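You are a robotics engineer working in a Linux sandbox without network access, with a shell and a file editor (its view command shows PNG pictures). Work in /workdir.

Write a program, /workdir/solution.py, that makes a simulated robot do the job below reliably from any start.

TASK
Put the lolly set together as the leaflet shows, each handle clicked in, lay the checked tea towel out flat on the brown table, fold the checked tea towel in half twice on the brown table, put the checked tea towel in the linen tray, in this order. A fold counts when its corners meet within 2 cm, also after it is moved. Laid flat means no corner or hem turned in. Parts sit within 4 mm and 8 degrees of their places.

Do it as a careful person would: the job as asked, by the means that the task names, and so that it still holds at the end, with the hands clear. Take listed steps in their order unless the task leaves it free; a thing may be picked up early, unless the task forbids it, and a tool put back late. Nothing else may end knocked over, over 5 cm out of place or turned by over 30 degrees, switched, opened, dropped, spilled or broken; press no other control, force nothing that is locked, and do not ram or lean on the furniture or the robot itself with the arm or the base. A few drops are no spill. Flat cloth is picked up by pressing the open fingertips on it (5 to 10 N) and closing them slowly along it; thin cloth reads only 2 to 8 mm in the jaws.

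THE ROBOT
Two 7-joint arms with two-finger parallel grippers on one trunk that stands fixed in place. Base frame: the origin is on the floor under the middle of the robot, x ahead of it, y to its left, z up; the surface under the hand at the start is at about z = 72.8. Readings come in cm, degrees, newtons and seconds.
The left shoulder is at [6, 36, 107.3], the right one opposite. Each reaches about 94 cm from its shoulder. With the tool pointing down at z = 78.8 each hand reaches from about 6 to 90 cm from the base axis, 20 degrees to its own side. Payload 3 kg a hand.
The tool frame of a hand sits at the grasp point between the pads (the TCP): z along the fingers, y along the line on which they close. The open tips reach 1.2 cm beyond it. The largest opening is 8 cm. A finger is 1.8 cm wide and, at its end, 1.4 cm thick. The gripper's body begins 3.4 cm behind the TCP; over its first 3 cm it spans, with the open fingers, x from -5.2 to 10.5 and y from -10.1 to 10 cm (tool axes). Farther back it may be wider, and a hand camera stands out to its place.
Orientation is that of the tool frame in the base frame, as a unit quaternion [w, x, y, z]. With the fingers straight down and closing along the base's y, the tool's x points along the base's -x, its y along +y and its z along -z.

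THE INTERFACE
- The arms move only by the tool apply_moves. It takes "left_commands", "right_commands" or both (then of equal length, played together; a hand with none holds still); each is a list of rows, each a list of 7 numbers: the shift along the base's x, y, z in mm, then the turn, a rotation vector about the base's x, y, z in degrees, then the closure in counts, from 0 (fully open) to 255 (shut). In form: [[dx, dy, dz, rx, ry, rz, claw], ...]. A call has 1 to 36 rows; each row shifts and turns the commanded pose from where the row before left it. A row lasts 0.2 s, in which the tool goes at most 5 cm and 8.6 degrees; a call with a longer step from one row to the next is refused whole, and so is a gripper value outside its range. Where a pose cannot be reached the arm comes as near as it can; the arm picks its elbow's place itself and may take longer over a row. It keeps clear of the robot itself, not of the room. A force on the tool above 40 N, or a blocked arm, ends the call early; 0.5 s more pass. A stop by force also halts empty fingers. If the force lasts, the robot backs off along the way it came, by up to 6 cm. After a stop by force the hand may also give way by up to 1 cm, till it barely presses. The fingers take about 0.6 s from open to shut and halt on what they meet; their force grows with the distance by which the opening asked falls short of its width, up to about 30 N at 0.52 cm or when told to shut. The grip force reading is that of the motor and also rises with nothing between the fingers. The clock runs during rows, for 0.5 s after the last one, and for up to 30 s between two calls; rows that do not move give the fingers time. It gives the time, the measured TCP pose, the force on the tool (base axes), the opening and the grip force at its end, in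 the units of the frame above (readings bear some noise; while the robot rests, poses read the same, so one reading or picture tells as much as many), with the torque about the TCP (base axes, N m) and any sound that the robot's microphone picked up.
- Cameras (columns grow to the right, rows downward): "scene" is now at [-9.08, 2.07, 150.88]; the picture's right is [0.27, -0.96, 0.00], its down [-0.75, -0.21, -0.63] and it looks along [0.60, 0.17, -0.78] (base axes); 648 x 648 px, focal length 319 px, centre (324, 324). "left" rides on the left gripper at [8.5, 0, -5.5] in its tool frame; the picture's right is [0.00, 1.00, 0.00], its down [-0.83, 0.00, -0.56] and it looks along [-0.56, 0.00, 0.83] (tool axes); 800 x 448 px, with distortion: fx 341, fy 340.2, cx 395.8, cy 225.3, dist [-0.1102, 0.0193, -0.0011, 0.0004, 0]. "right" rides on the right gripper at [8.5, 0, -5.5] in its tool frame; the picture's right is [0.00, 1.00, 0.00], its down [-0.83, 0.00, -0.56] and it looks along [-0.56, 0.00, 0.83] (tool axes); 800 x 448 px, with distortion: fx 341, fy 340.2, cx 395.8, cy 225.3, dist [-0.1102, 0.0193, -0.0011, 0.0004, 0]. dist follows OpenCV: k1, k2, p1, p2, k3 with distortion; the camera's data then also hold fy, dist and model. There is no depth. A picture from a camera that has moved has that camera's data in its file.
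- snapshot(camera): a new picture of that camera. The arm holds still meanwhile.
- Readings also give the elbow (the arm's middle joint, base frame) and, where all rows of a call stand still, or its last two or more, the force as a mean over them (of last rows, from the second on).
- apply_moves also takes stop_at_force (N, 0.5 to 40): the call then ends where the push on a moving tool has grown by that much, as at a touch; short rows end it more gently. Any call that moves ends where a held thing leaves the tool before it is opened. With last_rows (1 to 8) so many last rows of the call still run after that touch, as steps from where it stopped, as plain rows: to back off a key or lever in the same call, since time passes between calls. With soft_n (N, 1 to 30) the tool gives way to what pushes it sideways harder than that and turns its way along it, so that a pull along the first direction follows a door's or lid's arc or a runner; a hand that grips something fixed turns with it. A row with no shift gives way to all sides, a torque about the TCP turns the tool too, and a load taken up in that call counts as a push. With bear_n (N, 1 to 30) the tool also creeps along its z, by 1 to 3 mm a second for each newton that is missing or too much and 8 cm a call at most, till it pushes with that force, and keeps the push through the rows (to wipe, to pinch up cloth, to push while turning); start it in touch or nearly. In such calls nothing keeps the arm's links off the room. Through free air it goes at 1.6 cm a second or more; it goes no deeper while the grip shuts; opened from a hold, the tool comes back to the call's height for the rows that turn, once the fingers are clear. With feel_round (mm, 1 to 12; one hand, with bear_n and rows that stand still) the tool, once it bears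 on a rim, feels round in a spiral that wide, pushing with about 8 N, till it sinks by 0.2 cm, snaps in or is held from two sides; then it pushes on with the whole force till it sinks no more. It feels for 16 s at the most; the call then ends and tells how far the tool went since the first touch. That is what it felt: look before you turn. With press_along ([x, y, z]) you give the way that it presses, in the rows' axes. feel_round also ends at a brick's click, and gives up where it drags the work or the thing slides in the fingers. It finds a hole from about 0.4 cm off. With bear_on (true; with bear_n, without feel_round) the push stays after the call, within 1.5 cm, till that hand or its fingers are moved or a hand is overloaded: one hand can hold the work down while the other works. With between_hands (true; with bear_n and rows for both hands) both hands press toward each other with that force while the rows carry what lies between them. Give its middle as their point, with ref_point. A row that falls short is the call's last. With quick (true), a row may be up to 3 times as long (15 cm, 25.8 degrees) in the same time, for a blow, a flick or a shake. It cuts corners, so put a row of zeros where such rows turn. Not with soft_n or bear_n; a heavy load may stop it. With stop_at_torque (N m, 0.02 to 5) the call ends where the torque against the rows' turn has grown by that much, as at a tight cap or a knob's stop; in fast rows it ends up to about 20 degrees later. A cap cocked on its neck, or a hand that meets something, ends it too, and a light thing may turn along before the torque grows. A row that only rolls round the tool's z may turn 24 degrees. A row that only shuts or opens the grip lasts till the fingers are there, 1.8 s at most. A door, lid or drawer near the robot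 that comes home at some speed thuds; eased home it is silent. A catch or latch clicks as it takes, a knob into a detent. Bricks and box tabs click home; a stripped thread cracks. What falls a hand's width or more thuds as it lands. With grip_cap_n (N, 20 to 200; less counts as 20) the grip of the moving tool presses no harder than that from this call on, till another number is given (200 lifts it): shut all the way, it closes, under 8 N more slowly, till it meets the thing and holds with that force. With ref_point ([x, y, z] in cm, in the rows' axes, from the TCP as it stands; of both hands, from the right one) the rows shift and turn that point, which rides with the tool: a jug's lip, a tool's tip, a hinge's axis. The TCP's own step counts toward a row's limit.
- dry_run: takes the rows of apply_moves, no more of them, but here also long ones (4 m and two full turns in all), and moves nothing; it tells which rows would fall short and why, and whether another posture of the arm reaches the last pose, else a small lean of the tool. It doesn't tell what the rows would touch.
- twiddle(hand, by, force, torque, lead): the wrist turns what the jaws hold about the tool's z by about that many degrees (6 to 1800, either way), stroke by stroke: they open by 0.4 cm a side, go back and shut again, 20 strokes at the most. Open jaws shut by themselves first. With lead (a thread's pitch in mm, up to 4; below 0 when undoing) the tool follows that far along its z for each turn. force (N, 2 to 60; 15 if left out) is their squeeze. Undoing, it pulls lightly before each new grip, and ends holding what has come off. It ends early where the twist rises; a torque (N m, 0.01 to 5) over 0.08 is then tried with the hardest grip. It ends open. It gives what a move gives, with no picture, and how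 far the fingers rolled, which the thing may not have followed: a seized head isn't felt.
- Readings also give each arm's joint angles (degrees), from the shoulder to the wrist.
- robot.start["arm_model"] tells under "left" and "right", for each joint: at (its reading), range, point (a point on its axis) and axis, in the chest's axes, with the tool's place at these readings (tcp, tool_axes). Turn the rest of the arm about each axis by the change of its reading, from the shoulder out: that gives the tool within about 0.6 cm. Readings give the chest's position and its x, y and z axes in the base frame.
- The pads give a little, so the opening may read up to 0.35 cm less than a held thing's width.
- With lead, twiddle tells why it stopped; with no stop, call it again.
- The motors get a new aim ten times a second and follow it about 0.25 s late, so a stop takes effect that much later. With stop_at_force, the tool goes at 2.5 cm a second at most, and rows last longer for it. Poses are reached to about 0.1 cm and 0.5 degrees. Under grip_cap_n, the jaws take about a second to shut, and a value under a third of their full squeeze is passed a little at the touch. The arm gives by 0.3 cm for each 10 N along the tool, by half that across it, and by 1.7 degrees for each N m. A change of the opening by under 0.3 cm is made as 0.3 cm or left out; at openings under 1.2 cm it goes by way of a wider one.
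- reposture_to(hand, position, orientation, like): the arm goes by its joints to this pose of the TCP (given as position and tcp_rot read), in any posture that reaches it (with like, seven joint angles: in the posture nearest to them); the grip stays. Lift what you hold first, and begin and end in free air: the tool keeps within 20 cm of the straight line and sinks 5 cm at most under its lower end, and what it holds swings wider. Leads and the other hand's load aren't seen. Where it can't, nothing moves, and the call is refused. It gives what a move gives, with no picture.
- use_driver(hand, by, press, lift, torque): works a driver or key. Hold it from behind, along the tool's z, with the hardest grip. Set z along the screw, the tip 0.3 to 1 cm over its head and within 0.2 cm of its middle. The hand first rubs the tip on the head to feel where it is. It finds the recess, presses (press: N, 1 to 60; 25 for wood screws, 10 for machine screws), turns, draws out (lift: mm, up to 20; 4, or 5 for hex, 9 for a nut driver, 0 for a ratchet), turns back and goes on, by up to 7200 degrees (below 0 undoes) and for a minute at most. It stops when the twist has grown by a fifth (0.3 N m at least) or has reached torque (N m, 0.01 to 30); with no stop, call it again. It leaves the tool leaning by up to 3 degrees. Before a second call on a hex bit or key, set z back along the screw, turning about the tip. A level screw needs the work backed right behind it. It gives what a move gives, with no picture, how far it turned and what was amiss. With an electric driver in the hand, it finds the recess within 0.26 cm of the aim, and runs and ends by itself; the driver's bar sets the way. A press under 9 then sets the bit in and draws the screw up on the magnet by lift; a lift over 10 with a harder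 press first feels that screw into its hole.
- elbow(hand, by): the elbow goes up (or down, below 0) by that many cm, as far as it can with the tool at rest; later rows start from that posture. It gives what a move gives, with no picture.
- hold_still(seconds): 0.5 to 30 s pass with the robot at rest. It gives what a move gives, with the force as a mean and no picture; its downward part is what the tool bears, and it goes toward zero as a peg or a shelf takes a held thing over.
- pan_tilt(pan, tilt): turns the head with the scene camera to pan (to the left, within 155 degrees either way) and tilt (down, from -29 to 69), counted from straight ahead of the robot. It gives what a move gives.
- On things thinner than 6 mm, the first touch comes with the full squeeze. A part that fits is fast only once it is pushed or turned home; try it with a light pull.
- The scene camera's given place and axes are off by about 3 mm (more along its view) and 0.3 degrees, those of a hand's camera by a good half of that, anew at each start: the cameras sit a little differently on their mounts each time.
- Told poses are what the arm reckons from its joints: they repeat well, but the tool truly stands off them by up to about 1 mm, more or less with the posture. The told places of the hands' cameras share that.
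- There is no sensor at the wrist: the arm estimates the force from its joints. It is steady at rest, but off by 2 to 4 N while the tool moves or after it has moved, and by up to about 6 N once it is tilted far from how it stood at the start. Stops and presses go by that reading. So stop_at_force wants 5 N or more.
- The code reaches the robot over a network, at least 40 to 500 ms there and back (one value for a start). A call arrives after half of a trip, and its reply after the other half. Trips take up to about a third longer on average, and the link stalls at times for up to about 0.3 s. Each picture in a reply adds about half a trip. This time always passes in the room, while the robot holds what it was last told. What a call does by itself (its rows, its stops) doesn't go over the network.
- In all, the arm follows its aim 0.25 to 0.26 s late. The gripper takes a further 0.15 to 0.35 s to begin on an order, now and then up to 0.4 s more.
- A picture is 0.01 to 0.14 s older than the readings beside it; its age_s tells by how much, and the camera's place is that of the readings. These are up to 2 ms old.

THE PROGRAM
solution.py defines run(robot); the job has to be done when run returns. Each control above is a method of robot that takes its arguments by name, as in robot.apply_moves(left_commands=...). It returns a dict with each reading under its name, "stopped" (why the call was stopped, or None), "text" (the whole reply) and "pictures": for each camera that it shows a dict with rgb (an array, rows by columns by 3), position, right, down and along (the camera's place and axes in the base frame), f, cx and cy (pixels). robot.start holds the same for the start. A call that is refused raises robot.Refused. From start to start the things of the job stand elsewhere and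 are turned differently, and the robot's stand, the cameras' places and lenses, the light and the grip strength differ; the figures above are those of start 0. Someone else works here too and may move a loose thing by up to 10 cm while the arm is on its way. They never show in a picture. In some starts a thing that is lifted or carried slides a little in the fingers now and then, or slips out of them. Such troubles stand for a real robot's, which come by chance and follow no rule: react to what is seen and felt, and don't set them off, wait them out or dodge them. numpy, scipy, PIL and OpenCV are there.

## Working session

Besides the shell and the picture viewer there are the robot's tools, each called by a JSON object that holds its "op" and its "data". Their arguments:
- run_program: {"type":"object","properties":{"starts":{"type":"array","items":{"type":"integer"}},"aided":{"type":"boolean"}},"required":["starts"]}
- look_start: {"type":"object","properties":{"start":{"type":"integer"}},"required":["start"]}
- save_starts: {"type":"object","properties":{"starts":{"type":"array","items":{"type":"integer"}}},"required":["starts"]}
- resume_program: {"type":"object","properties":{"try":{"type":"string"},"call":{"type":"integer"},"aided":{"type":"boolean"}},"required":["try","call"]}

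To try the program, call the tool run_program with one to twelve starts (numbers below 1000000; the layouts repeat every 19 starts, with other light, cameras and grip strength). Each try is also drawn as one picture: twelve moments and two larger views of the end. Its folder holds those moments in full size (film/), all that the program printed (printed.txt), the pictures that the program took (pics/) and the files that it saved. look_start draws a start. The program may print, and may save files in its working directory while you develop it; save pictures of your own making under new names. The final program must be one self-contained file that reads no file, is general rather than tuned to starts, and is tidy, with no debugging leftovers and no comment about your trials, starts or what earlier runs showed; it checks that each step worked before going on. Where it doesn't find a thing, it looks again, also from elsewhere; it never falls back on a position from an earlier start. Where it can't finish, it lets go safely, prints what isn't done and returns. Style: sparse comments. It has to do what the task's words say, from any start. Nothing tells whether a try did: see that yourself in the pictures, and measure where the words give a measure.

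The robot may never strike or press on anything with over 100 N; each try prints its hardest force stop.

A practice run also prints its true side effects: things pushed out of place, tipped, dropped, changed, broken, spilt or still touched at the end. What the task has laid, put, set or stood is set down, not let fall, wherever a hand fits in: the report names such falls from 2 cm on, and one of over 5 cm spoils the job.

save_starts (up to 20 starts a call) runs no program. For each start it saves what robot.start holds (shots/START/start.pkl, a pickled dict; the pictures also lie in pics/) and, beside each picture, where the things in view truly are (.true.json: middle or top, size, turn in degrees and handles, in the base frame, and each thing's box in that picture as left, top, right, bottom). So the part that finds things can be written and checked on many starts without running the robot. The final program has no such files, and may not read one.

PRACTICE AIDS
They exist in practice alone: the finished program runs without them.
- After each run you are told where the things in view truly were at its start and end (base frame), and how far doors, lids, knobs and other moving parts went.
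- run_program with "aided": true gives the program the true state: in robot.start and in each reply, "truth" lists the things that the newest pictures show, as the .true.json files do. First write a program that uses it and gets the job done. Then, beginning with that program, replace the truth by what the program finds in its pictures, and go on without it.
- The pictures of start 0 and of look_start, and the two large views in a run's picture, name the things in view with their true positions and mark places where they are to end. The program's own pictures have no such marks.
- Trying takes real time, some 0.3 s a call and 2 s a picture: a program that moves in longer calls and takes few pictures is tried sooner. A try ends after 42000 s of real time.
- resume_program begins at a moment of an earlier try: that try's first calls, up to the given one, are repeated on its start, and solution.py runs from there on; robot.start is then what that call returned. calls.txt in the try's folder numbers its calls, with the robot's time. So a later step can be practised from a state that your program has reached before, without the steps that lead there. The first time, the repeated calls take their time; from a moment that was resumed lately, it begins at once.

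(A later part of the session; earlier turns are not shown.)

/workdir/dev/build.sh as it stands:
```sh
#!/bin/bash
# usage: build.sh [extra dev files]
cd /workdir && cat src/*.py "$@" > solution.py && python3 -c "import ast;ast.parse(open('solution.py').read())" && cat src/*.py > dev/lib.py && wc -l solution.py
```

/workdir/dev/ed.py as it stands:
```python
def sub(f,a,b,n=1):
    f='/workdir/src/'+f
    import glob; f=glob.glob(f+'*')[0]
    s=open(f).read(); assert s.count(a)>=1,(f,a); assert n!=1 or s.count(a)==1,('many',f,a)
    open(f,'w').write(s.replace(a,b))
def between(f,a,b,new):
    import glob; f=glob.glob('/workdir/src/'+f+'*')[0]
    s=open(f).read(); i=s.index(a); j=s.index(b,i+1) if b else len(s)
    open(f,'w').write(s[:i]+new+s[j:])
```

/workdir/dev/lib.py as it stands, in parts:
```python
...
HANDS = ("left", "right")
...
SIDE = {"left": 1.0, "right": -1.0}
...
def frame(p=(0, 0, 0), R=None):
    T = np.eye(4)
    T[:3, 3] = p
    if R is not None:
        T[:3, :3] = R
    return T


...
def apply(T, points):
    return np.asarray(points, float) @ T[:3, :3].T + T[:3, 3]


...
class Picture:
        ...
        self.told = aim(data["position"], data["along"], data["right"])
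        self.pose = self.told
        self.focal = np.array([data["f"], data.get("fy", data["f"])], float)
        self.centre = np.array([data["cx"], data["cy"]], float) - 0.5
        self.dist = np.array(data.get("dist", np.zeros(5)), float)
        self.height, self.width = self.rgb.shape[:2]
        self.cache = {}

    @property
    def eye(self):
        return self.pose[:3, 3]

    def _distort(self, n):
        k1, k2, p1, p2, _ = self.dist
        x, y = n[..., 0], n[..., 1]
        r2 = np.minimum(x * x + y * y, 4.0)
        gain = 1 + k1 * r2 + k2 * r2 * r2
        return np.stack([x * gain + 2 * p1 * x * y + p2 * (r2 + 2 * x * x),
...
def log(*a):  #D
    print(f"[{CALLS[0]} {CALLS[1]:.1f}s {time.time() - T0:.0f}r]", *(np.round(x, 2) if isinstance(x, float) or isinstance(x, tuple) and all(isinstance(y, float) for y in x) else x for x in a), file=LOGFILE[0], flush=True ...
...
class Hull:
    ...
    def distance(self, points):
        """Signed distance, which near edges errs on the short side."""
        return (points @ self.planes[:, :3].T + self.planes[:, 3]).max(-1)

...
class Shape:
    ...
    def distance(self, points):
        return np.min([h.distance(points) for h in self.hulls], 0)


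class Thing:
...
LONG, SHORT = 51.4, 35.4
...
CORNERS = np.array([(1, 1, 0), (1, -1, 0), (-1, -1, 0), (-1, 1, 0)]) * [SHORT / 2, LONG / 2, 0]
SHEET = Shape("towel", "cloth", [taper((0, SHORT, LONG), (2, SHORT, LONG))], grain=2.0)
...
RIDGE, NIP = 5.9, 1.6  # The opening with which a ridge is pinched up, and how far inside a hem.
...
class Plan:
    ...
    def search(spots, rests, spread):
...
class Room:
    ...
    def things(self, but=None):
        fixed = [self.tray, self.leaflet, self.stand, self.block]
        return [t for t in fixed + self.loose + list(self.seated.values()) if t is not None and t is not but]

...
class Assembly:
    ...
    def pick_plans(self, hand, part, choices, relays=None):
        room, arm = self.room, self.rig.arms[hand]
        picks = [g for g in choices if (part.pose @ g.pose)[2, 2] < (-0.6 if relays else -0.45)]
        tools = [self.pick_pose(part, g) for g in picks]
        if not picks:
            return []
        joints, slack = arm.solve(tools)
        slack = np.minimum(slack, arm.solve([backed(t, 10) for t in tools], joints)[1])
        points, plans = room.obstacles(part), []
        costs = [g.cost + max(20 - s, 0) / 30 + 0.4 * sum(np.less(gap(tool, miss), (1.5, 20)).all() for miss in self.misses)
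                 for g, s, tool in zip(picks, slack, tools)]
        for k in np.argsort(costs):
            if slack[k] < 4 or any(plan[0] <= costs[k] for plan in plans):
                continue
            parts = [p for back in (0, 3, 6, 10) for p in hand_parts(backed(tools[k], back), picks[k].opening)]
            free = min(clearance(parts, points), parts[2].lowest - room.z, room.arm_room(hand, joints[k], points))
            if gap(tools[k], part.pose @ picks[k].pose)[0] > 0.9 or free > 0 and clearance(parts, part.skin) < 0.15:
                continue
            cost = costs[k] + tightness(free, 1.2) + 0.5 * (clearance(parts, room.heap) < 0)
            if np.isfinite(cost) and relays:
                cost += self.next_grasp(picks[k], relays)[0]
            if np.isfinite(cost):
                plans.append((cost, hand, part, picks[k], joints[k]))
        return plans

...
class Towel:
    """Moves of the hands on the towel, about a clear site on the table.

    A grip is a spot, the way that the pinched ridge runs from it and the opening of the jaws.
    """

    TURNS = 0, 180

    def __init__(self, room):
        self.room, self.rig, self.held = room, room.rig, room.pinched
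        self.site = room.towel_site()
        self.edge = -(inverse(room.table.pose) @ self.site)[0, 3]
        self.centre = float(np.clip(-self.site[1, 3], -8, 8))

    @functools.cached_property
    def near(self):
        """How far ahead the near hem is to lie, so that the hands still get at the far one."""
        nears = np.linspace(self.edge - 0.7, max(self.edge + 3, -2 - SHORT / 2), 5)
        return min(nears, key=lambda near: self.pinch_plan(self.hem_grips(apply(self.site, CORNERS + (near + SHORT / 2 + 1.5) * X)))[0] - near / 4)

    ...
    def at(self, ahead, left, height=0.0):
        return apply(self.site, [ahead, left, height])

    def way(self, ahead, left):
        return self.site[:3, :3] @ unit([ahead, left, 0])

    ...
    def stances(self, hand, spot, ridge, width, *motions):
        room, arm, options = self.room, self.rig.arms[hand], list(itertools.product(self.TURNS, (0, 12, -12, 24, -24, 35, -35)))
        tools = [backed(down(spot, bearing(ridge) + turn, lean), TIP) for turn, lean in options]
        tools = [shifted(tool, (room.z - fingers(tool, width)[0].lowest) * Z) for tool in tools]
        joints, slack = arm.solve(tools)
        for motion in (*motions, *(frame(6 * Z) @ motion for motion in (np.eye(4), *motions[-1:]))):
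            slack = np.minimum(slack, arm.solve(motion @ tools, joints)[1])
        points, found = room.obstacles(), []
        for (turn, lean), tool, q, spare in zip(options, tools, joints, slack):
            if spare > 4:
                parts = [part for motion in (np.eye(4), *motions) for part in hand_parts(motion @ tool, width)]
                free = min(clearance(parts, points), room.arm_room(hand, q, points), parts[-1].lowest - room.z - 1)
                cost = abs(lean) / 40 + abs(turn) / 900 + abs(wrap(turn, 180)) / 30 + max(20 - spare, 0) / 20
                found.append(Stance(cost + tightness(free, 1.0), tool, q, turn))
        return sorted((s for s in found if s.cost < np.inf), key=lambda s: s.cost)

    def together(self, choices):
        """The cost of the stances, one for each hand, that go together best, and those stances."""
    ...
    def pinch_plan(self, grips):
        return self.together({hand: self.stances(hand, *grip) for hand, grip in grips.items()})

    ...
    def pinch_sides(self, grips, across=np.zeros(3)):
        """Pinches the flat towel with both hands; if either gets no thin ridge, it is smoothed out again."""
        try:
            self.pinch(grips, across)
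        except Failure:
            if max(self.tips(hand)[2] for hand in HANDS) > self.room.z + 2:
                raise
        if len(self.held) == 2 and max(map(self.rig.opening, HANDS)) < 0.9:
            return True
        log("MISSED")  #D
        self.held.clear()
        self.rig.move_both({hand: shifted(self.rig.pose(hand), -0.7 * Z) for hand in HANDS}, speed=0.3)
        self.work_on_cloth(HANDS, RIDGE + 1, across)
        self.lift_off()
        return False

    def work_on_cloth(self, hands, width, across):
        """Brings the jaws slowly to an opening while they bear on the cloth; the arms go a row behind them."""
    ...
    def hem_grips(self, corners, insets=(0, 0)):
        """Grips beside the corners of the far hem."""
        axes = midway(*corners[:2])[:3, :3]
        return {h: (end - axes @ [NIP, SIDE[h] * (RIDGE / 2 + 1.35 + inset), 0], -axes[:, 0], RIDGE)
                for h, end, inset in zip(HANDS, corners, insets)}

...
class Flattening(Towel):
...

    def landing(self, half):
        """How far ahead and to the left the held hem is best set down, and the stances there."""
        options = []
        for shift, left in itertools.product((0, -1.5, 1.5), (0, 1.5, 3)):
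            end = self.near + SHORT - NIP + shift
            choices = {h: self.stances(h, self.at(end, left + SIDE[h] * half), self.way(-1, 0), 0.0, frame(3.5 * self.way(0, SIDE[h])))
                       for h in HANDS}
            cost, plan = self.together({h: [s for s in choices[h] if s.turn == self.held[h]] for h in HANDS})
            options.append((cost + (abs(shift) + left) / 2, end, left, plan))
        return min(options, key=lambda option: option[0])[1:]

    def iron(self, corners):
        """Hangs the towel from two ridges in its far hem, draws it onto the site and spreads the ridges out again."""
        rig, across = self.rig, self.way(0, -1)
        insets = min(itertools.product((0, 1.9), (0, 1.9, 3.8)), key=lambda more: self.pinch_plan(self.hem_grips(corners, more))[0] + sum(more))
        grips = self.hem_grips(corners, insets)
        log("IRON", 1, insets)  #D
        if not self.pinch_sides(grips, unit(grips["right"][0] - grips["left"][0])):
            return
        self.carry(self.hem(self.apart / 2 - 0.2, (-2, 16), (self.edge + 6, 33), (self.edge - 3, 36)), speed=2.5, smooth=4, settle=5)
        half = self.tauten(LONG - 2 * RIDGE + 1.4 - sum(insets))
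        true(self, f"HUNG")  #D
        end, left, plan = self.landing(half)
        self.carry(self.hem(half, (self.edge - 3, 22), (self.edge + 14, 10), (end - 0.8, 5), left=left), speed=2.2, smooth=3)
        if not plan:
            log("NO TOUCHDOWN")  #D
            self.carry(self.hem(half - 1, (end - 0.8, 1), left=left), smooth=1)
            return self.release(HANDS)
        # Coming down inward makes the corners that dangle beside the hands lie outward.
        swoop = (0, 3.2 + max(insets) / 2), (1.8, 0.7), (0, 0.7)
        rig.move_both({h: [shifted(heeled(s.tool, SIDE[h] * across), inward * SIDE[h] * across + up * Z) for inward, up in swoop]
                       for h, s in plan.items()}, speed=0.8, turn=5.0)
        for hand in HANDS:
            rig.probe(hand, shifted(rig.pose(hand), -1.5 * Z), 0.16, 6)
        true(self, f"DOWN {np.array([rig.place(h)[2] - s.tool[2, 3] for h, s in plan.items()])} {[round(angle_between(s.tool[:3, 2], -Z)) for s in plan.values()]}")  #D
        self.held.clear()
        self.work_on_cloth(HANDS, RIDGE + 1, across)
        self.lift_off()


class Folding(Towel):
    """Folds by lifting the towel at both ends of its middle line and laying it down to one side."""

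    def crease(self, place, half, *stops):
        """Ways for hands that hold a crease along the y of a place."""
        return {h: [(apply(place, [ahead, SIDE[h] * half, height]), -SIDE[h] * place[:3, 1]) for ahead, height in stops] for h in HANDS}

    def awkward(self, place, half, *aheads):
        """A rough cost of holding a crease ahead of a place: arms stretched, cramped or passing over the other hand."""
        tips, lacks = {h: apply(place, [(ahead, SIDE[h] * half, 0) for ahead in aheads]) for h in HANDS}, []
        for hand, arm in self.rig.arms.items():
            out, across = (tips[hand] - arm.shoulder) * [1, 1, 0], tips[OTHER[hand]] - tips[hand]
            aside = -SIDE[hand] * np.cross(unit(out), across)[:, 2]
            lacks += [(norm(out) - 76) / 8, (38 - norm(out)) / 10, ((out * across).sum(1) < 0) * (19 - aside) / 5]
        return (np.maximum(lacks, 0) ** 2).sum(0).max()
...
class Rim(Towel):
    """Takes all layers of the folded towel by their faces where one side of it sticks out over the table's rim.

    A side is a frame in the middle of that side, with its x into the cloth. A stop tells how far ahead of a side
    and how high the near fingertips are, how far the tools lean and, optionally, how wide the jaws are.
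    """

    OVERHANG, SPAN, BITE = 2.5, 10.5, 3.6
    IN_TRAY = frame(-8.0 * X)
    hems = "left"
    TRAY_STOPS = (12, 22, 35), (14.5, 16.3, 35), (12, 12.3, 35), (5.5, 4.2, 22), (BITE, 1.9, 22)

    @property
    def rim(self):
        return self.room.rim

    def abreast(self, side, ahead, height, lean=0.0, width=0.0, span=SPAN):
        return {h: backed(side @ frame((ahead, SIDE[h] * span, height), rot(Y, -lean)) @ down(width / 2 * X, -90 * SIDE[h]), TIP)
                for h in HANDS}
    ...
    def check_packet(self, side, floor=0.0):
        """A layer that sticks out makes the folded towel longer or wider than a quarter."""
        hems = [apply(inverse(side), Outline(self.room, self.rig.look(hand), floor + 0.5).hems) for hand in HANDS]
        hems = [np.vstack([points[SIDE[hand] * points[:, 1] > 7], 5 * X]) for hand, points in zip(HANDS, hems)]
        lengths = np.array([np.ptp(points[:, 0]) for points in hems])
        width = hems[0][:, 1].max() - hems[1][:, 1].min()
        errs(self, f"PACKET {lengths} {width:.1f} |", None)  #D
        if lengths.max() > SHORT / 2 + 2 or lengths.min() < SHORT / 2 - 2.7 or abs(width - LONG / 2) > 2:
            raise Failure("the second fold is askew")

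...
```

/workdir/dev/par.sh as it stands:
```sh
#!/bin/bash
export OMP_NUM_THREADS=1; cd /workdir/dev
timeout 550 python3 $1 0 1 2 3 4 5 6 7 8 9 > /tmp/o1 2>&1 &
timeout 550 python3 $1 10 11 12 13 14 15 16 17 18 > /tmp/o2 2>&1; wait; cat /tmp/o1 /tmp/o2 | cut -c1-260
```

```bash
cd /workdir/dev; for s in 68 61 64 65 73; do echo == $s; grep -E "\] (IRON|DOWN|measured)|pinch left right" ../runs/117_start$s/log.txt | grep -A3 IRON | grep -v "^--" | sed 's/measured.*|/m/; s/ [0-9.]*s [0-9]*r\]/]/; s/w \[5.9 5.9\] touch \[[^]]*\]//' | cut -c1-170 | head -12; done; grep -n "def tightness" -A5 ../src/*.py
```

```text
== 68
[709] IRON 1 (0, 0)
[718] pinch left right  lean [(1, 0), (1, 0)] [0.26, 0.26]
[731] DOWN [0.31 0.48] [0, 24] -15.0,26.1,0.1 18.4,23.0,0.2 19.5,-22.2,1.1 -15.1,-25.5,0.1 0.94 tcp [17.8 20.4  0.3] [ 17.9 -20.3   0.8]
[745] m -16.1,26.6,0.1 18.1,26.8,2.0 19.8,-22.7,1.5 -14.7,-24.6,0.1 0.98 tcp
[745] IRON 1 (0, 0)
[753] pinch left right  lean [(1, 0), (12, 180)] [0.26, 0.22]
[766] DOWN [0.29 0.22] [0, 12] -14.2,24.6,0.1 17.4,22.8,0.1 20.0,-22.9,0.5 -11.5,-26.9,0.1 0.91 tcp [17.8 20.1  0.3] [ 17.9 -20.1   0.4]
[780] m -15.0,24.2,0.1 18.4,25.7,1.9 21.4,-21.9,3.8 -11.0,-27.3,0.1 0.95 tcp
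[909] IRON 1 (0, 0)
[919] pinch left right  lean [(1, 0), (1, 0)] [0.26, 0.32]
[932] DOWN [0.26 0.2 ] [0, 24] -15.5,-25.6,0.4 19.1,-22.0,0.1 19.3,22.3,0.0 -13.8,25.4,2.2 0.94 tcp [17.8 20.5  0.3] [ 17.8 -20.4   0.6]
[946] m -14.8,-24.6,0.5 20.1,-23.0,0.1 19.4,28.2,0.6 -14.6,26.0,2.2 0.99 tcp
== 61
[452] IRON 1 (0, 0)
[460] pinch left right  lean [(1, 0), (1, 0)] [0.26, 0.29]
[474] DOWN [0.27 0.15] [0, 12] -18.9,26.0,0.9 15.5,22.2,0.1 15.7,-21.9,0.1 -18.7,-25.5,0.1 0.95 tcp [14.2 20.4  0.3] [ 14.1 -20.4   0.3]
[487] m -19.4,26.0,0.9 15.6,26.9,0.1 16.3,-24.3,0.1 -18.7,-25.2,0.1 1.0 tcp
[844] IRON 1 (0, 1.9)
[852] pinch left right  lean [(1, 0), (1, 0)] [0.26, 0.29]
[866] DOWN [0.28 0.17] [0, 12] -18.4,25.2,0.8 15.7,21.3,0.1 16.2,-22.9,0.1 -18.5,-26.5,0.1 0.95 tcp [14.1 19.5  0.3] [ 14.1 -19.6   0.4]
[879] m -17.4,24.2,0.7 17.3,21.4,0.2 15.7,-28.8,1.1 -19.0,-26.9,0.1 0.96 tcp
== 64
[486] IRON 1 (0, 0)
[494] pinch left right  lean [(1, 0), (1, 0)] [0.26, 0.26]
[508] DOWN [0.16 0.19] [12, 0] -19.3,26.0,0.6 15.8,22.3,0.1 15.9,-21.7,0.0 -18.2,-25.6,0.0 0.95 tcp [14.2 20.5  0.3] [ 14.2 -20.4   0.2]
[519] m -19.6,25.7,0.7 15.8,27.3,0.1 17.3,-23.5,0.6 -17.7,-25.5,0.0 0.99 tcp
[764] IRON 1 (0, 0)
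[772] pinch left right  lean [(1, 0), (1, 0)] [0.26, 0.26]
[786] DOWN [0.28 0.18] [12, 0] -16.4,-25.9,0.0 14.2,-22.0,0.0 16.0,22.3,0.0 -18.0,25.3,1.0 0.94 tcp [14.1 20.5  0.5] [ 14.1 -20.5   0.2]
[801] m -16.7,-25.7,0.0 15.9,-24.3,0.0 16.4,26.5,0.1 -18.2,25.3,0.8 0.95 tcp
[801] IRON 1 (0, 0)
[810] pinch left right  lean [(12, 0), (1, 0)] [0.3, 0.33]
[823] DOWN [0.11 0.15] [12, 0] -17.2,-26.3,0.0 14.0,-20.5,1.1 16.0,22.3,0.0 -18.2,25.1,0.9 0.93 tcp [14.1 20.5  0.3] [ 14.1 -20.4   0.2]
[834] m -17.1,-24.8,0.0 15.5,-23.1,1.2 16.4,27.6,0.0 -18.8,26.2,1.0 0.97 tcp
== 65
[451] IRON 1 (0, 0)
[459] pinch left right  lean [(1, 0), (1, 0)] [0.26, 0.26]
[473] DOWN [0.2  0.29] [0, 12] -17.0,26.2,0.4 17.3,22.2,0.0 17.4,-22.2,0.0 -17.2,-25.6,0.2 0.96 tcp [15.9 20.4  0.2] [ 15.8 -20.4   0.5]
[485] m -17.7,26.2,0.5 17.2,27.1,1.2 18.1,-23.3,0.5 -16.8,-25.2,0.2 1.0 tcp
[652] IRON 1 (0, 0)
[660] pinch left right  lean [(1, 0), (1, 0)] [0.26, 0.3]
[674] DOWN [0.2  0.26] [0, 12] -15.6,-26.7,0.2 16.6,-20.4,1.5 17.5,22.1,0.0 -17.1,24.9,0.2 0.94 tcp [15.9 20.4  0.2] [ 15.8 -20.4   0.4]
[686] m -15.5,-25.3,0.2 19.2,-22.2,0.0 17.4,28.3,0.0 -17.5,25.5,0.2 0.98 tcp
[856] IRON 1 (0, 0)
[864] pinch left right  lean [(1, 0), (1, 0)] [0.26, 0.26]
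[878] DOWN [0.22 0.21] [0, 12] 17.8,-21.5,0.0 -15.6,-25.3,0.0 -16.8,25.8,1.0 14.0,20.3,1.8 0.94 tcp [15.9 20.3  0.2] [ 15.8 -20.3   0.4]
[891] m 18.8,-27.6,0.0 -15.6,-26.6,0.0 -16.1,23.7,1.2 15.3,20.9,2.0 0.98 tcp
== 73
[572] IRON 1 (0, 0)
[581] pinch left right  lean [(1, 0), (1, 0)] [0.25, 0.25]
[593] DOWN [0.25 0.27] [12, 12] -18.9,25.7,0.3 15.7,21.2,0.3 15.5,-22.9,0.3 -19.3,-26.1,0.1 0.95 tcp [14.2 19.4  0.4] [ 14.2 -19.3   0.5]
[606] m -18.1,24.4,0.3 16.8,21.7,0.7 15.3,-29.0,0.3 -19.7,-26.8,0.1 0.98 tcp
[929] IRON 1 (0, 0)
[937] pinch left right  lean [(1, 0), (1, 0)] [0.25, 0.25]
[951] DOWN [0.35 0.35] [12, 12] -17.3,-26.6,1.0 15.4,-21.2,0.1 15.8,21.2,0.1 -18.7,24.5,1.2 0.91 tcp [14.1 19.4  0.5] [ 14.1 -19.4   0.5]
[962] m -17.1,-26.1,1.5 16.3,-26.0,0.1 15.9,24.7,0.2 -19.0,24.1,1.1 0.98 tcp
../src/22_lolly.py:452:def tightness(room, enough):
../src/22_lolly.py-453-    return np.inf if room < 0.12 else 2 * max(1 - room / enough, 0) ** 2
../src/22_lolly.py-454-
../src/22_lolly.py-455-
```

```bash
cd /workdir/dev; cat > t28.py <<'E'
import glob,re
for d in sorted(glob.glob('/workdir/runs/1[01]*_start*')):
    try: L=open(d+'/log.txt').read().split('\n')
    except: continue
    for i,l in enumerate(L):
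        if '] place' in l or '] IRON' in l:
            j=next((k for k in range(i,len(L)) if '] pinch' in L[k]),None)
            if not j: continue
            sp=[x for x in L[i:j] if 'SPIKE' in x]
            if sp:
                f=next((x for x in L[j:] if re.search(r'\] (FOLD1|FLAWS|TROUBLE|MISSED)',x)),'')
                print(d[14:],'FOLD' if 'place' in l else 'iron',sp[0].split()[0],sp[0].split('SPIKE stopped in')[1][:42],L[j].split('lean')[1],'->',re.sub(r'\|.*?(?=\d\d:)','',f.split('] ',1)[-1])[:90])
E
python3 t28.py | grep FOLD; python3 t28.py | grep -c iron;  python3 t28.py | grep iron | tail -12; cat ../runs/11[0-9]_start*/log.txt | grep SPIKE | sed 's/.*hand): //' | cut -c1-30 | sort | uniq -c;  cat ../runs/11[0-9]_start*/log.txt | grep -c "\] pinch"
```

```text
115_start42 FOLD [429  row 14 (right hand): the held thing left   [(0, 0), (0, 0)] [0.24, 0.24] -> FOLD1 [-0.19  0.61 -0.33] [0.26 0.64] 03:1.0(0.5,-0.9,0.1) 12:0.8(0.5,-0.3,0.5) [5.98, 6.0
117_start65 FOLD [492  row 14 (left hand): the held thing left t  [(0, 0), (0, 0)] [0.23, 0.23] -> FOLD1 [ 0.16  1.37 -0.08] [0.27 0.92] 03:0.7(-0.3,-0.6,-0.3) 12:2.2(0.2,-0.1,-2.2) [6.01, 
117_start65 FOLD [693  row 13 (left hand): the held thing left t  [(0, 0), (0, 0)] [0.26, 0.23] -> FOLD1 [-0.45  0.41  1.81] [0.36 0.26] 03:1.9(-1.9,-0.2,0.1) 12:5.7(-3.1,4.8,0.0) [6.04, 5.
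117_start69 FOLD [547  row 14 (right hand): the held thing left   [(12, 0), (0, 0)] [0.27, 0.27] -> FOLD1 [ 0.27  1.08 -0.12] [0.55 0.48] 03:1.1(-0.0,1.1,0.0) 12:1.0(-0.7,0.7,-0.3) [6.02, 5.
0
      1 [37 1184s 192r] SPIKE
     97 the force on the tool passed i
     22 the held thing left the tool; 
867
```

```bash
cd /workdir/dev; diff -rq ../src ../old/src_117; cat > e.py <<'E'
from ed import *
sub('32','''    TURNS = 0, 180

''','''    TURNS, LEANS = (0, 180), {0: 0.0, 12: 0.3, 24: 0.6, 35: 0.9}

''')
between('32','''        nears = np.linspace(self.edge - 0.7''','''    @property
    def apart''','''        def cost(near):
            grips = self.hem_grips(apply(self.site, CORNERS + (near + SHORT / 2 + 1.5) * X))
            return self.pinch_plan(grips)[0] + self.crowding(near) - near / 4

        return min(np.linspace(self.edge - 0.7, max(self.edge + 3, -2 - SHORT / 2), 5), key=cost)

    def crowding(self, near, left=0.0):
        """The cost of the things that would stand close to the open towel."""
        sheet = Thing(SHEET, self.site @ frame((near + SHORT / 2 + 0.5, left, 0)))
        return sum(max(4 - sheet.distance(thing.skin).min(), 0) ** 2 for thing in self.room.things()) / 3

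''')
sub('32','''        room, arm, options = self.room, self.rig.arms[hand], list(itertools.product(self.TURNS, (0, 12, -12, 24, -24, 35, -35)))
''','''        room, arm = self.room, self.rig.arms[hand]
        options = [(turn, sign * lean) for turn in self.TURNS for lean in self.LEANS for sign in (1, -1) if lean or sign > 0]
''')
sub('32','cost = abs(lean) / 40 + abs(turn) / 900','cost = self.LEANS[abs(lean)] + abs(turn) / 900')
between('33','''    def landing(self, half):''','''    def iron''','''    def landing(self, half, skew):
        """How far ahead and to the left the hem is best set down, and the stances there; its middle is `skew` left of the hands'."""
        options = []
        for shift, left in itertools.product((0, -1.5, 1.5), (0, -1.2, 1.2, 2.4)):
            near = max(self.near + shift, self.edge - 0.7)
            end = near + SHORT - NIP
            choices = {h: self.stances(h, self.at(end, left - skew + SIDE[h] * half), self.way(-1, 0), 0.0, frame(3.5 * self.way(0, SIDE[h])))
                       for h in HANDS}
            cost, plan = self.together({h: [s for s in choices[h] if s.turn == self.held[h]] for h in HANDS})
            options.append((cost + self.crowding(near, left) + (abs(shift) + abs(left)) / 3, end, left - skew, plan))
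        return min(options, key=lambda option: option[0])[1:]

''')
sub('33','self.landing(half)','self.landing(half, (insets[0] - insets[1]) / 2)')
sub('33','''        self.held.clear()
        self.work_on_cloth(HANDS, RIDGE + 1, across)''','''        self.held.clear()
        self.work_on_cloth(HANDS, RIDGE - 0.4, across)''')
sub('33','''laying it down to one side."""

''','''laying it down to one side."""

    # A leaning hand gathers more cloth from one side than from the other.
    LEANS = {0: 0.0, 6: 0.1, 12: 0.35, 17: 1.0, 24: 2.5}

''')
sub('35','IN_TRAY = frame(-8.0 * X)','IN_TRAY = frame(-8.3 * X)')
sub('35','(12, 22, 35), (14.5, 16.3, 35), (12, 12.3, 35), (5.5, 4.2, 22)','(12.5, 22, 35), (16.0, 16.0, 35), (13.3, 12.3, 35), (6.0, 4.2, 22)')
sub('35','lengths.max() > SHORT / 2 + 2 or','lengths.max() > SHORT / 2 + 1.35 or')
sub('35','abs(width - LONG / 2) > 2:','abs(width - LONG / 2) > 1.5:')
E
python3 e.py; ./build.sh; cat m28.py; cat t26.py; python3 t26.py 117
```

```text
2949 solution.py
from m27 import *
import m27
Rim.check_packet=lambda *a:None
def lg2(*a):
    if a[0]=='  round': out.append('r'+' '.join('%d,%d'%tuple(q[1:]) for q in a[1:]))
    elif a[0]=='place': out.append('p%d'%a[-1])
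    else: lg(*a)
lib.log=lg2
for st in map(int,sys.argv[1:]):
    room=ready(st,eval(os.environ.get('SH','(0,0,0)'))); S=Folding(room); R=Rim(room); out.clear(); t0=time.time(); rig=room.rig; r0=rig.robot.rep; home=room.tray.pose
    try:
        _,c=Flattening(room).close_ups(apply(S.site,CORNERS+(S.near+SHORT/2)*X))
        side,hm=S.near_end(S.check_half(S.fold_once(c))); side=R.fold_again(side,hm); R.draw_out(side); b=R.berth(); room.park(); slide_tray(room,b@frame(R=rot(Z,90)))
        R.lay_in(b); room.park(); slide_tray(room,home)
    except Failure as e: out.append(str(e)+str([f.name+str(f.lineno) for f in traceback.extract_tb(e.__traceback__)][1:]))
    print(st,*out,'rep',rig.robot.rep-r0,round(time.time()-t0),flush=True)
from v4 import *
for d in sorted(glob.glob(f'/workdir/runs/{sys.argv[1]}_start*')):
    r=d.split('/')[-1]; room=load_room(r); num=numbered(r); room.hidden=lambda p:shadow(p,hiders(p),3); ins=0
    for l in open(d+'/log.txt'):
        if '] tray [' in l:
            v=[float(x) for x in re.findall(r'-?\d+\.?\d*',l.split('] tray')[1])[:4]]; T=frame(v[:3],rot(Z,v[3]+90))
            if T[0,0]<0: T=T@frame(R=rot(Z,180))
        if '] inside' in l: ins=1
        if 'PACKET' in l and ins:
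            ins=0; n=float(l.split()[1][:-1])+2.5; o=[]
            for cam in HANDS:
                p=load(num[max(k for k in num if k<=n and cam in num[k])]); p.table=room.table; p.opening=4
                H=apply(inverse(T),Outline(room,p,1.1).hems); H=H[SIDE[cam]*H[:,1]>7]; o+=[H[:,0].min(),H[:,0].max(),np.abs(H[:,1]).max()]
            print(r,np.round(o,1),l.split('max')[1][:4])
117_start58 [-7.2 10.1 13.  -7.4  9.3 13.2]  1.2
117_start58 [-7.3  9.5 13.1 -7.2  9.1 13.1]  1.0
117_start61 [-7.4  9.8 12.8 -7.6  8.7 13.2]  0.8
117_start63 [-7.7  9.4 13.1 -7.5  9.4 13.3]  2.2
117_start64 [-7.2  9.9 13.2 -7.4  9.5 13.2]  1.1
117_start69 [-7.5  9.9 13.1 -7.7  9.3 13. ]  1.9
117_start72 [-7.8  9.6 12.9 -7.   9.4 13.3]  1.0
117_start73 [-7.8  9.  13.  -7.7  8.5 12.7]  2.1
117_start74 [-7.6  9.  12.9 -7.4  9.3 13.1]  1.5
117_start75 [-6.6  9.4 13.1 -7.6  8.8 13.1]  1.0Traceback (most recent call last):
  File "/workdir/dev/e.py", line 42, in <module>
    sub('33','''laying it down to one side."""
    ~~~^^^^^^^^^^^^^^^^^^^^^^^^^^^^^^^^^^^^^^^
    
    
    ...<4 lines>...
    
    
    ''')
    ^^^^
  File "/workdir/dev/ed.py", line 4, in sub
    s=open(f).read(); assert s.count(a)>=1,(f,a); assert n!=1 or s.count(a)==1,('many',f,a)
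                             ^^^^^^^^^^^^^
AssertionError: ('/workdir/src/33_flat.py', 'laying it down to one side."""\n\n')
```

```bash
cd /workdir/dev; cat > e.py <<'E'
from ed import *
sub('34','''laying it down to one side."""

''','''laying it down to one side."""

    # A leaning hand gathers more cloth from one side than from the other.
    LEANS = {0: 0.0, 6: 0.1, 12: 0.35, 17: 1.0, 24: 2.5}

''')
sub('35','IN_TRAY = frame(-8.0 * X)','IN_TRAY = frame(-8.3 * X)')
sub('35','(12, 22, 35), (14.5, 16.3, 35), (12, 12.3, 35), (5.5, 4.2, 22)','(12.5, 22, 35), (16.0, 16.0, 35), (13.3, 12.3, 35), (6.0, 4.2, 22)')
sub('35','lengths.max() > SHORT / 2 + 2 or','lengths.max() > SHORT / 2 + 1.35 or')
sub('35','abs(width - LONG / 2) > 2:','abs(width - LONG / 2) > 1.5:')
E
python3 e.py; ./build.sh; diff -r ../src ../old/src_117 | grep -c '^<'; cat t21.py; python3 t21.py 110; grep -n "def down" -A5 ../src/00_core.py
```

```text
2952 solution.py
29
import re,sys,glob,numpy as np
rows=[]
for f in sorted(glob.glob('/workdir/runs/*_start*/log.txt')):
    run=f.split('/')[-2]
    if int(run.split('_')[0])<int(sys.argv[1]): continue
    pl=ln=up=None
    for l in open(f):
        if '] place' in l: pl=int(l.split()[-1])
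        if 'pinch left right' in l: ln=re.findall(r'\((\d+), (\d+)\)',l)
        pr=lambda l:[[float(x) for x in m] for m in re.findall(r'\d\d:([\d.]+)\((\S+?),(\S+?),(\S+?)\)',l)]
        if '] up 1' in l: up=pr(l)
        if '] FOLD1' in l and pl is not None and len(pr(l))==2:
            a=np.radians(pl); u=np.array([np.cos(a),np.sin(a)]); v=np.array([-u[1],u[0]])
            c=np.array([[float(x) for x in m] for m in re.findall(r' (-?\d+\.\d),(-?\d+\.\d),(-?\d+\.\d)',l)])
            f3=lambda P:' '.join('%4.1f %4.1f %4.1f |'%(np.dot(p[1:3],u),np.dot(p[1:3],v),p[3]) for p in P)
            rows.append((max(int(x[0]) for x in ln),f"{run[:11]:11} {pl:4} {'/'.join(x[0] for x in ln):5} up {f3(up)}| {f3(pr(l))} {max(p[0] for p in pr(l))}"))
for r in sorted(rows): print(r[1])
111_start24   78 0/0   up -1.0  0.2  0.3 | -0.9  0.4 -0.1 || -0.4  0.4  0.2 | -0.4  0.3  0.5 | 0.7
111_start34   69 0/0   up  1.1  0.1 -0.4 |  0.4  0.7  0.1 ||  0.5  0.2 -0.1 |  0.6  0.6 -0.1 | 0.8
114_start20   72 0/0   up  0.2 -0.2  0.0 |  0.1 -2.1 -1.3 ||  0.3 -0.3 -0.3 |  0.2 -2.2 -0.6 | 2.3
114_start20   72 0/0   up -0.6  1.0  0.1 | -0.2  3.2  0.9 || -0.3  1.0  0.1 | -0.4  3.0  0.5 | 3.1
114_start21  -75 0/0   up -0.6  0.5  0.1 | -0.1  0.8 -0.1 || -0.6  0.4  0.0 | -1.0  0.5  0.2 | 1.1
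114_start21  -75 0/0   up -1.0  0.6  0.1 | -0.7  0.4 -0.3 || -0.5  0.4  0.0 | -1.0  0.3  0.1 | 1.0
114_start23   69 0/0   up  0.0 -0.3 -0.2 |  0.3 -0.4 -0.5 ||  0.2  0.2 -0.1 |  0.3 -0.2 -0.3 | 0.5
114_start23   69 0/0   up  0.2 -0.8  0.0 |  0.3 -0.7 -0.4 ||  0.3 -0.5 -0.1 |  0.4 -0.6 -0.2 | 0.7
114_start25  -63 0/0   up -0.4 -1.2 -0.4 | -1.1 -1.5 -0.1 || -1.5 -1.2  0.2 | -0.7 -1.1  0.6 | 1.9
114_start38  -45 0/0   up -1.8 -1.4  0.3 | -1.1 -0.8  0.4 || -0.3 -1.4  1.3 | -0.1 -0.8  0.5 | 1.9
115_start39   72 0/0   up  0.6  0.5 -0.2 |  2.5  0.2 -2.1 ||  0.4  1.0 -1.4 | -1.4  0.7  0.0 | 1.8
115_start40  -75 0/0   up -1.1 -0.4  0.1 | -2.5 -0.6 -0.1 || -0.7 -0.2  0.0 | -0.8 -0.3  0.2 | 0.9
115_start42   72 0/0   up -0.1 -0.8  0.1 | -1.7 -0.5  0.2 || -0.5 -0.4  0.2 | -0.2 -0.2  0.7 | 0.7
115_start42   73 0/0   up  0.2 -0.8  0.0 | -0.7 -0.4  0.2 || -0.7 -0.7  0.1 | -0.1 -0.6  0.5 | 1.0
115_start50   75 0/0   up  1.4 -0.6  0.1 |  0.2  0.1  0.3 ||  0.9 -0.2 -0.1 |  1.4  0.1 -0.2 | 1.4
115_start57  -60 0/0   up -0.7  1.4  1.5 |  0.3  1.1 -0.5 || -0.2  0.9 -0.6 | -1.0  0.8  0.0 | 1.3
117_start61   70 0/0   up -1.4 -0.7 -0.1 | -0.2  0.0  0.2 || -0.4 -0.3  0.1 | -0.4  0.1  0.1 | 0.5
117_start63  -64 0/0   up -0.1  0.7 -0.1 |  2.0  1.0  0.4 ||  0.6  0.7 -0.1 |  1.1  0.9 -0.4 | 1.5
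117_start65  -74 0/0   up  0.6  0.4  0.0 |  2.3 -0.6 -0.1 ||  0.5 -0.5 -0.3 |  0.2  0.2 -2.2 | 2.2
117_start65  -75 0/0   up -0.2 -1.4  0.5 | -0.2 -1.4 -4.4 || -0.3 -1.9  0.1 | -5.4 -1.8  0.0 | 5.7
117_start72   69 0/0   up -0.2 -1.4 -0.1 |  2.4 -1.3 -0.5 ||  0.5 -1.0 -0.2 |  0.3 -1.3 -0.8 | 1.6
117_start72   70 0/0   up -0.8  0.5  0.1 | -2.2 -0.4 -0.2 || -0.6  0.4  0.0 | -0.6  0.1  0.4 | 0.7
111_start31   75 12/0  up  0.2 -0.5 -0.1 |  2.6 -0.8  0.1 ||  0.2 -0.5 -0.3 |  1.0 -0.7 -0.3 | 1.2
111_start33   60 12/0  up -0.0  1.6 -0.3 | -0.4  1.6  2.3 || -1.1  2.0 -0.1 |  1.7  1.8  0.3 | 2.5
114_start26   75 12/0  up  1.7  1.2  0.9 |  2.1  1.3  0.0 ||  2.8  2.3  0.0 |  0.7  1.3 -1.7 | 3.6
114_start37   69 12/0  up -1.1 -0.2 -0.3 | -1.7 -1.0 -0.4 || -0.6 -0.1  0.4 | -1.9 -1.6  0.8 | 2.6
114_start38  -45 0/12  up  1.4 -1.3  0.5 |  1.7 -1.3 -3.8 ||  1.1 -1.5 -0.6 | -3.0 -1.3 -0.2 | 3.3
114_start47  -30 12/12 up  0.5  0.7  0.4 | -0.0  1.0  0.1 ||  1.5  0.0 -0.3 |  1.9  0.7  0.4 | 2.1
115_start52   59 12/0  up  0.4 -1.0 -1.9 |  0.2 -1.3 -0.2 || -1.3 -1.6 -0.1 |  0.5 -1.4 -0.1 | 2.0
115_start52   60 12/0  up  0.0 -1.3 -0.2 |  0.6 -1.0  0.4 ||  0.5 -1.3  0.0 |  1.7 -1.0 -0.2 | 2.0
117_start58   72 12/12 up -0.0 -0.3  0.0 | -2.1 -0.7 -0.6 || -0.5 -0.5  0.3 | -0.7 -0.0  0.2 | 0.8
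117_start58   72 12/12 up -0.0 -0.9  0.2 | -1.6 -1.3  0.0 || -0.7 -0.4  0.1 | -1.0 -0.4  0.3 | 1.1
117_start64   59 12/0  up -0.2 -0.7  0.0 | -0.8  0.2 -0.1 || -0.7 -0.2  0.0 | -0.4  0.2  0.6 | 0.8
117_start69   74 12/0  up  1.6  0.9  0.3 |  0.6  1.0 -0.3 ||  1.1  0.3  0.0 |  0.5  0.9 -0.3 | 1.1
117_start74  -60 0/12  up  0.2  0.3  0.0 |  2.0  0.0  0.0 ||  0.5 -0.2  0.0 |  1.0  0.1 -1.0 | 1.4
117_start75   69 12/0  up  1.1  0.1 -0.3 |  0.7  0.3  0.0 ||  0.1  0.3 -0.4 |  0.7  0.3 -0.2 | 0.7
111_start22  -51 0/24  up  0.1 -1.2 -0.3 | -1.8 -1.5  1.5 || -1.3 -1.4  0.5 | -0.2 -1.0  1.3 | 2.0
115_start43   90 0/24  up -2.2 -0.3 -0.4 | -1.0  0.8  0.3 || -2.0  0.5  0.0 | -0.8  0.5  0.1 | 2.1
117_start60  -51 0/24  up  0.2  1.9 -2.0 |  2.1  1.4  0.5 || -1.7  1.7 -0.3 |  1.0  1.5 -0.6 | 2.4
117_start60  -51 0/24  up  0.9 -2.5  0.2 |  0.0 -2.3  2.2 ||  0.9 -2.0  0.0 |  2.2 -1.9  0.1 | 2.9
117_start73   81 12/24 up  2.2 -0.4 -0.7 |  2.4 -0.0 -0.4 || -0.2 -0.4 -1.4 |  2.7 -0.8  0.0 | 2.8
117_start73   84 12/24 up -0.2 -0.4  0.4 | -0.4 -0.7 -0.2 || -0.3 -0.8  0.0 | -0.9 -0.8  0.1 | 1.2
115_start43   89 12/35 up -2.1  1.1  0.5 | -1.6  1.0  0.1 || -2.5  1.7  0.3 | -0.5  1.6  0.0 | 3.1
115_start43   90 0/35  up  1.7 -0.8 -1.0 |  3.5 -1.1 -0.3 ||  0.4 -0.8 -1.0 |  2.7 -1.3 -0.2 | 3.0
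104:def down(p, yaw=0.0, lean=0.0):
105-    """Tool pointing down with its camera at the back of `yaw`; `lean` swings the tips forward."""
106-    ahead = heading(yaw)
107-    c, s = np.cos(np.radians(lean)), np.sin(np.radians(lean))
108-    return aim(p, s * ahead - c * Z, -c * ahead - s * Z)
109-
```

```bash
cd /workdir/dev; time ./par.sh m27.py
```

```text
0 -0.7 | . . (12,0) | (24,0) . | | | (1,0)(1,180) rep 8 12
1 2.7 | . . . | . . | | | (1,0)(1,0) rep 5 12
2 3.0 | . . . | (12,0) . | | | (1,0)(1,0) rep 8 12
3 3.8 | . . . | (12,0) . | | | (1,0)(1,0) rep 3 11
4 3.1 | . . . | . (12,0) | | | (1,0)(1,180) rep 3 11
5 3.8 | . . . | . (24,0) | | | (1,0)(1,0) rep 11 12
6 3.8 | (12,0) . . | (24,0) . | | | (1,0)(12,0) rep 6 11
7 3.3 | . . . | . . | | | (12,0)(1,0) rep 5 11
8 2.1 | . . . | (12,0) (12,0) | | | (1,0)(1,180) rep 5 12
9 3.0 | (12,0) . . | (24,0) (35,0) | | | (1,0)(1,0) rep 8 12
10 2.1 | . . . | (24,0) . | | | (1,0)(24,0) rep 12 11
11 -0.7 | . . . | (35,0) . | | | (1,0)(1,180) rep 9 12
12 0.2 | . . . | . . | | | (12,0)(1,0) rep 5 11
13 -0.7 | (24,0) . . | (12,0) . | | | (1,0)(1,0) rep 7 12
14 2.1 | . . . | . (12,0) | | | (12,0)(1,0) rep 6 11
15 4.8 | . . . | . . | | | (12,0)(1,180) rep 5 11
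16 3.4 | . . . | . . | | | (1,0)(1,0) rep 9 11
17 3.0 | (12,0) . . | . . | | | (1,0)(12,0) rep 6 12
18 3.8 | (12,-20) . . | (0,35) (12,0) | | | (12,0)(1,180) rep 6 11
real	2m21.868s
user	4m21.869s
sys	0m1.057s
```

```bash
cd /workdir/dev; time ./par.sh m28.py
```

```text
0 p-45 . r-123,36 -140,27 r-123,36 -140,27 rep 17 39
1 p72 (6,0)(12,0) r-140,24 -129,32 r-140,24 -129,31 rep 10 40
2 p-75 (6,0) r-130,32 -132,31 r-130,32 -132,31 rep 20 40
3 p-57 (6,0) r-125,36 -140,28 r-125,36 -140,28 rep 15 39
4 p69 . r-141,28 -120,38 r-140,30 -120,38 rep 20 28
5 p78 . r-131,13 -117,22 r-129,16 -117,22 rep 21 25
6 p-63 . r-120,36 -137,28 r-120,36 -137,29 rep 15 18
7 p72 (6,0) r-140,23 -129,32 r-140,23 -129,31 rep 16 19
8 p-75 . SHORT['fold_once'] r-131,33 -130,34 r-131,33 -130,34 SWUNG['park'] SWUNG['park'] rep 31 28
9 p-75 . r-123,16 -121,19 r-123,17 -122,17 rep 22 28
10 p-60 (6,0) r-141,35 -127,22 r-141,35 -127,22 rep 16 26
11 p-60 . r-116,36 -140,27 r-116,36 -139,27 rep 17 40
12 p72 (6,0) r-142,19 -129,31 r-139,22 -129,33 rep 11 27
13 p-60 (6,0) r-130,31 -137,26 r-130,33 -137,26 rep 11 40
14 p75 (6,0) r-140,24 -128,33 r-141,22 -128,33 rep 17 27
15 p69 (6,0) r-142,22 -127,34 r-142,22 -127,33 rep 15 29
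16 p84 (6,0)(12,0) r-152,25 -117,36 r-151,25 -117,36 rep 18 27
17 p-60 (6,0)(6,0) r-127,34 -139,26 r-127,34 -138,27 rep 12 18
18 p72 (12,0)(6,0) r-140,24 -127,33 r-140,24 -127,33 rep 14 19
real	5m26.881s
user	9m52.595s
sys	0m1.297s
```

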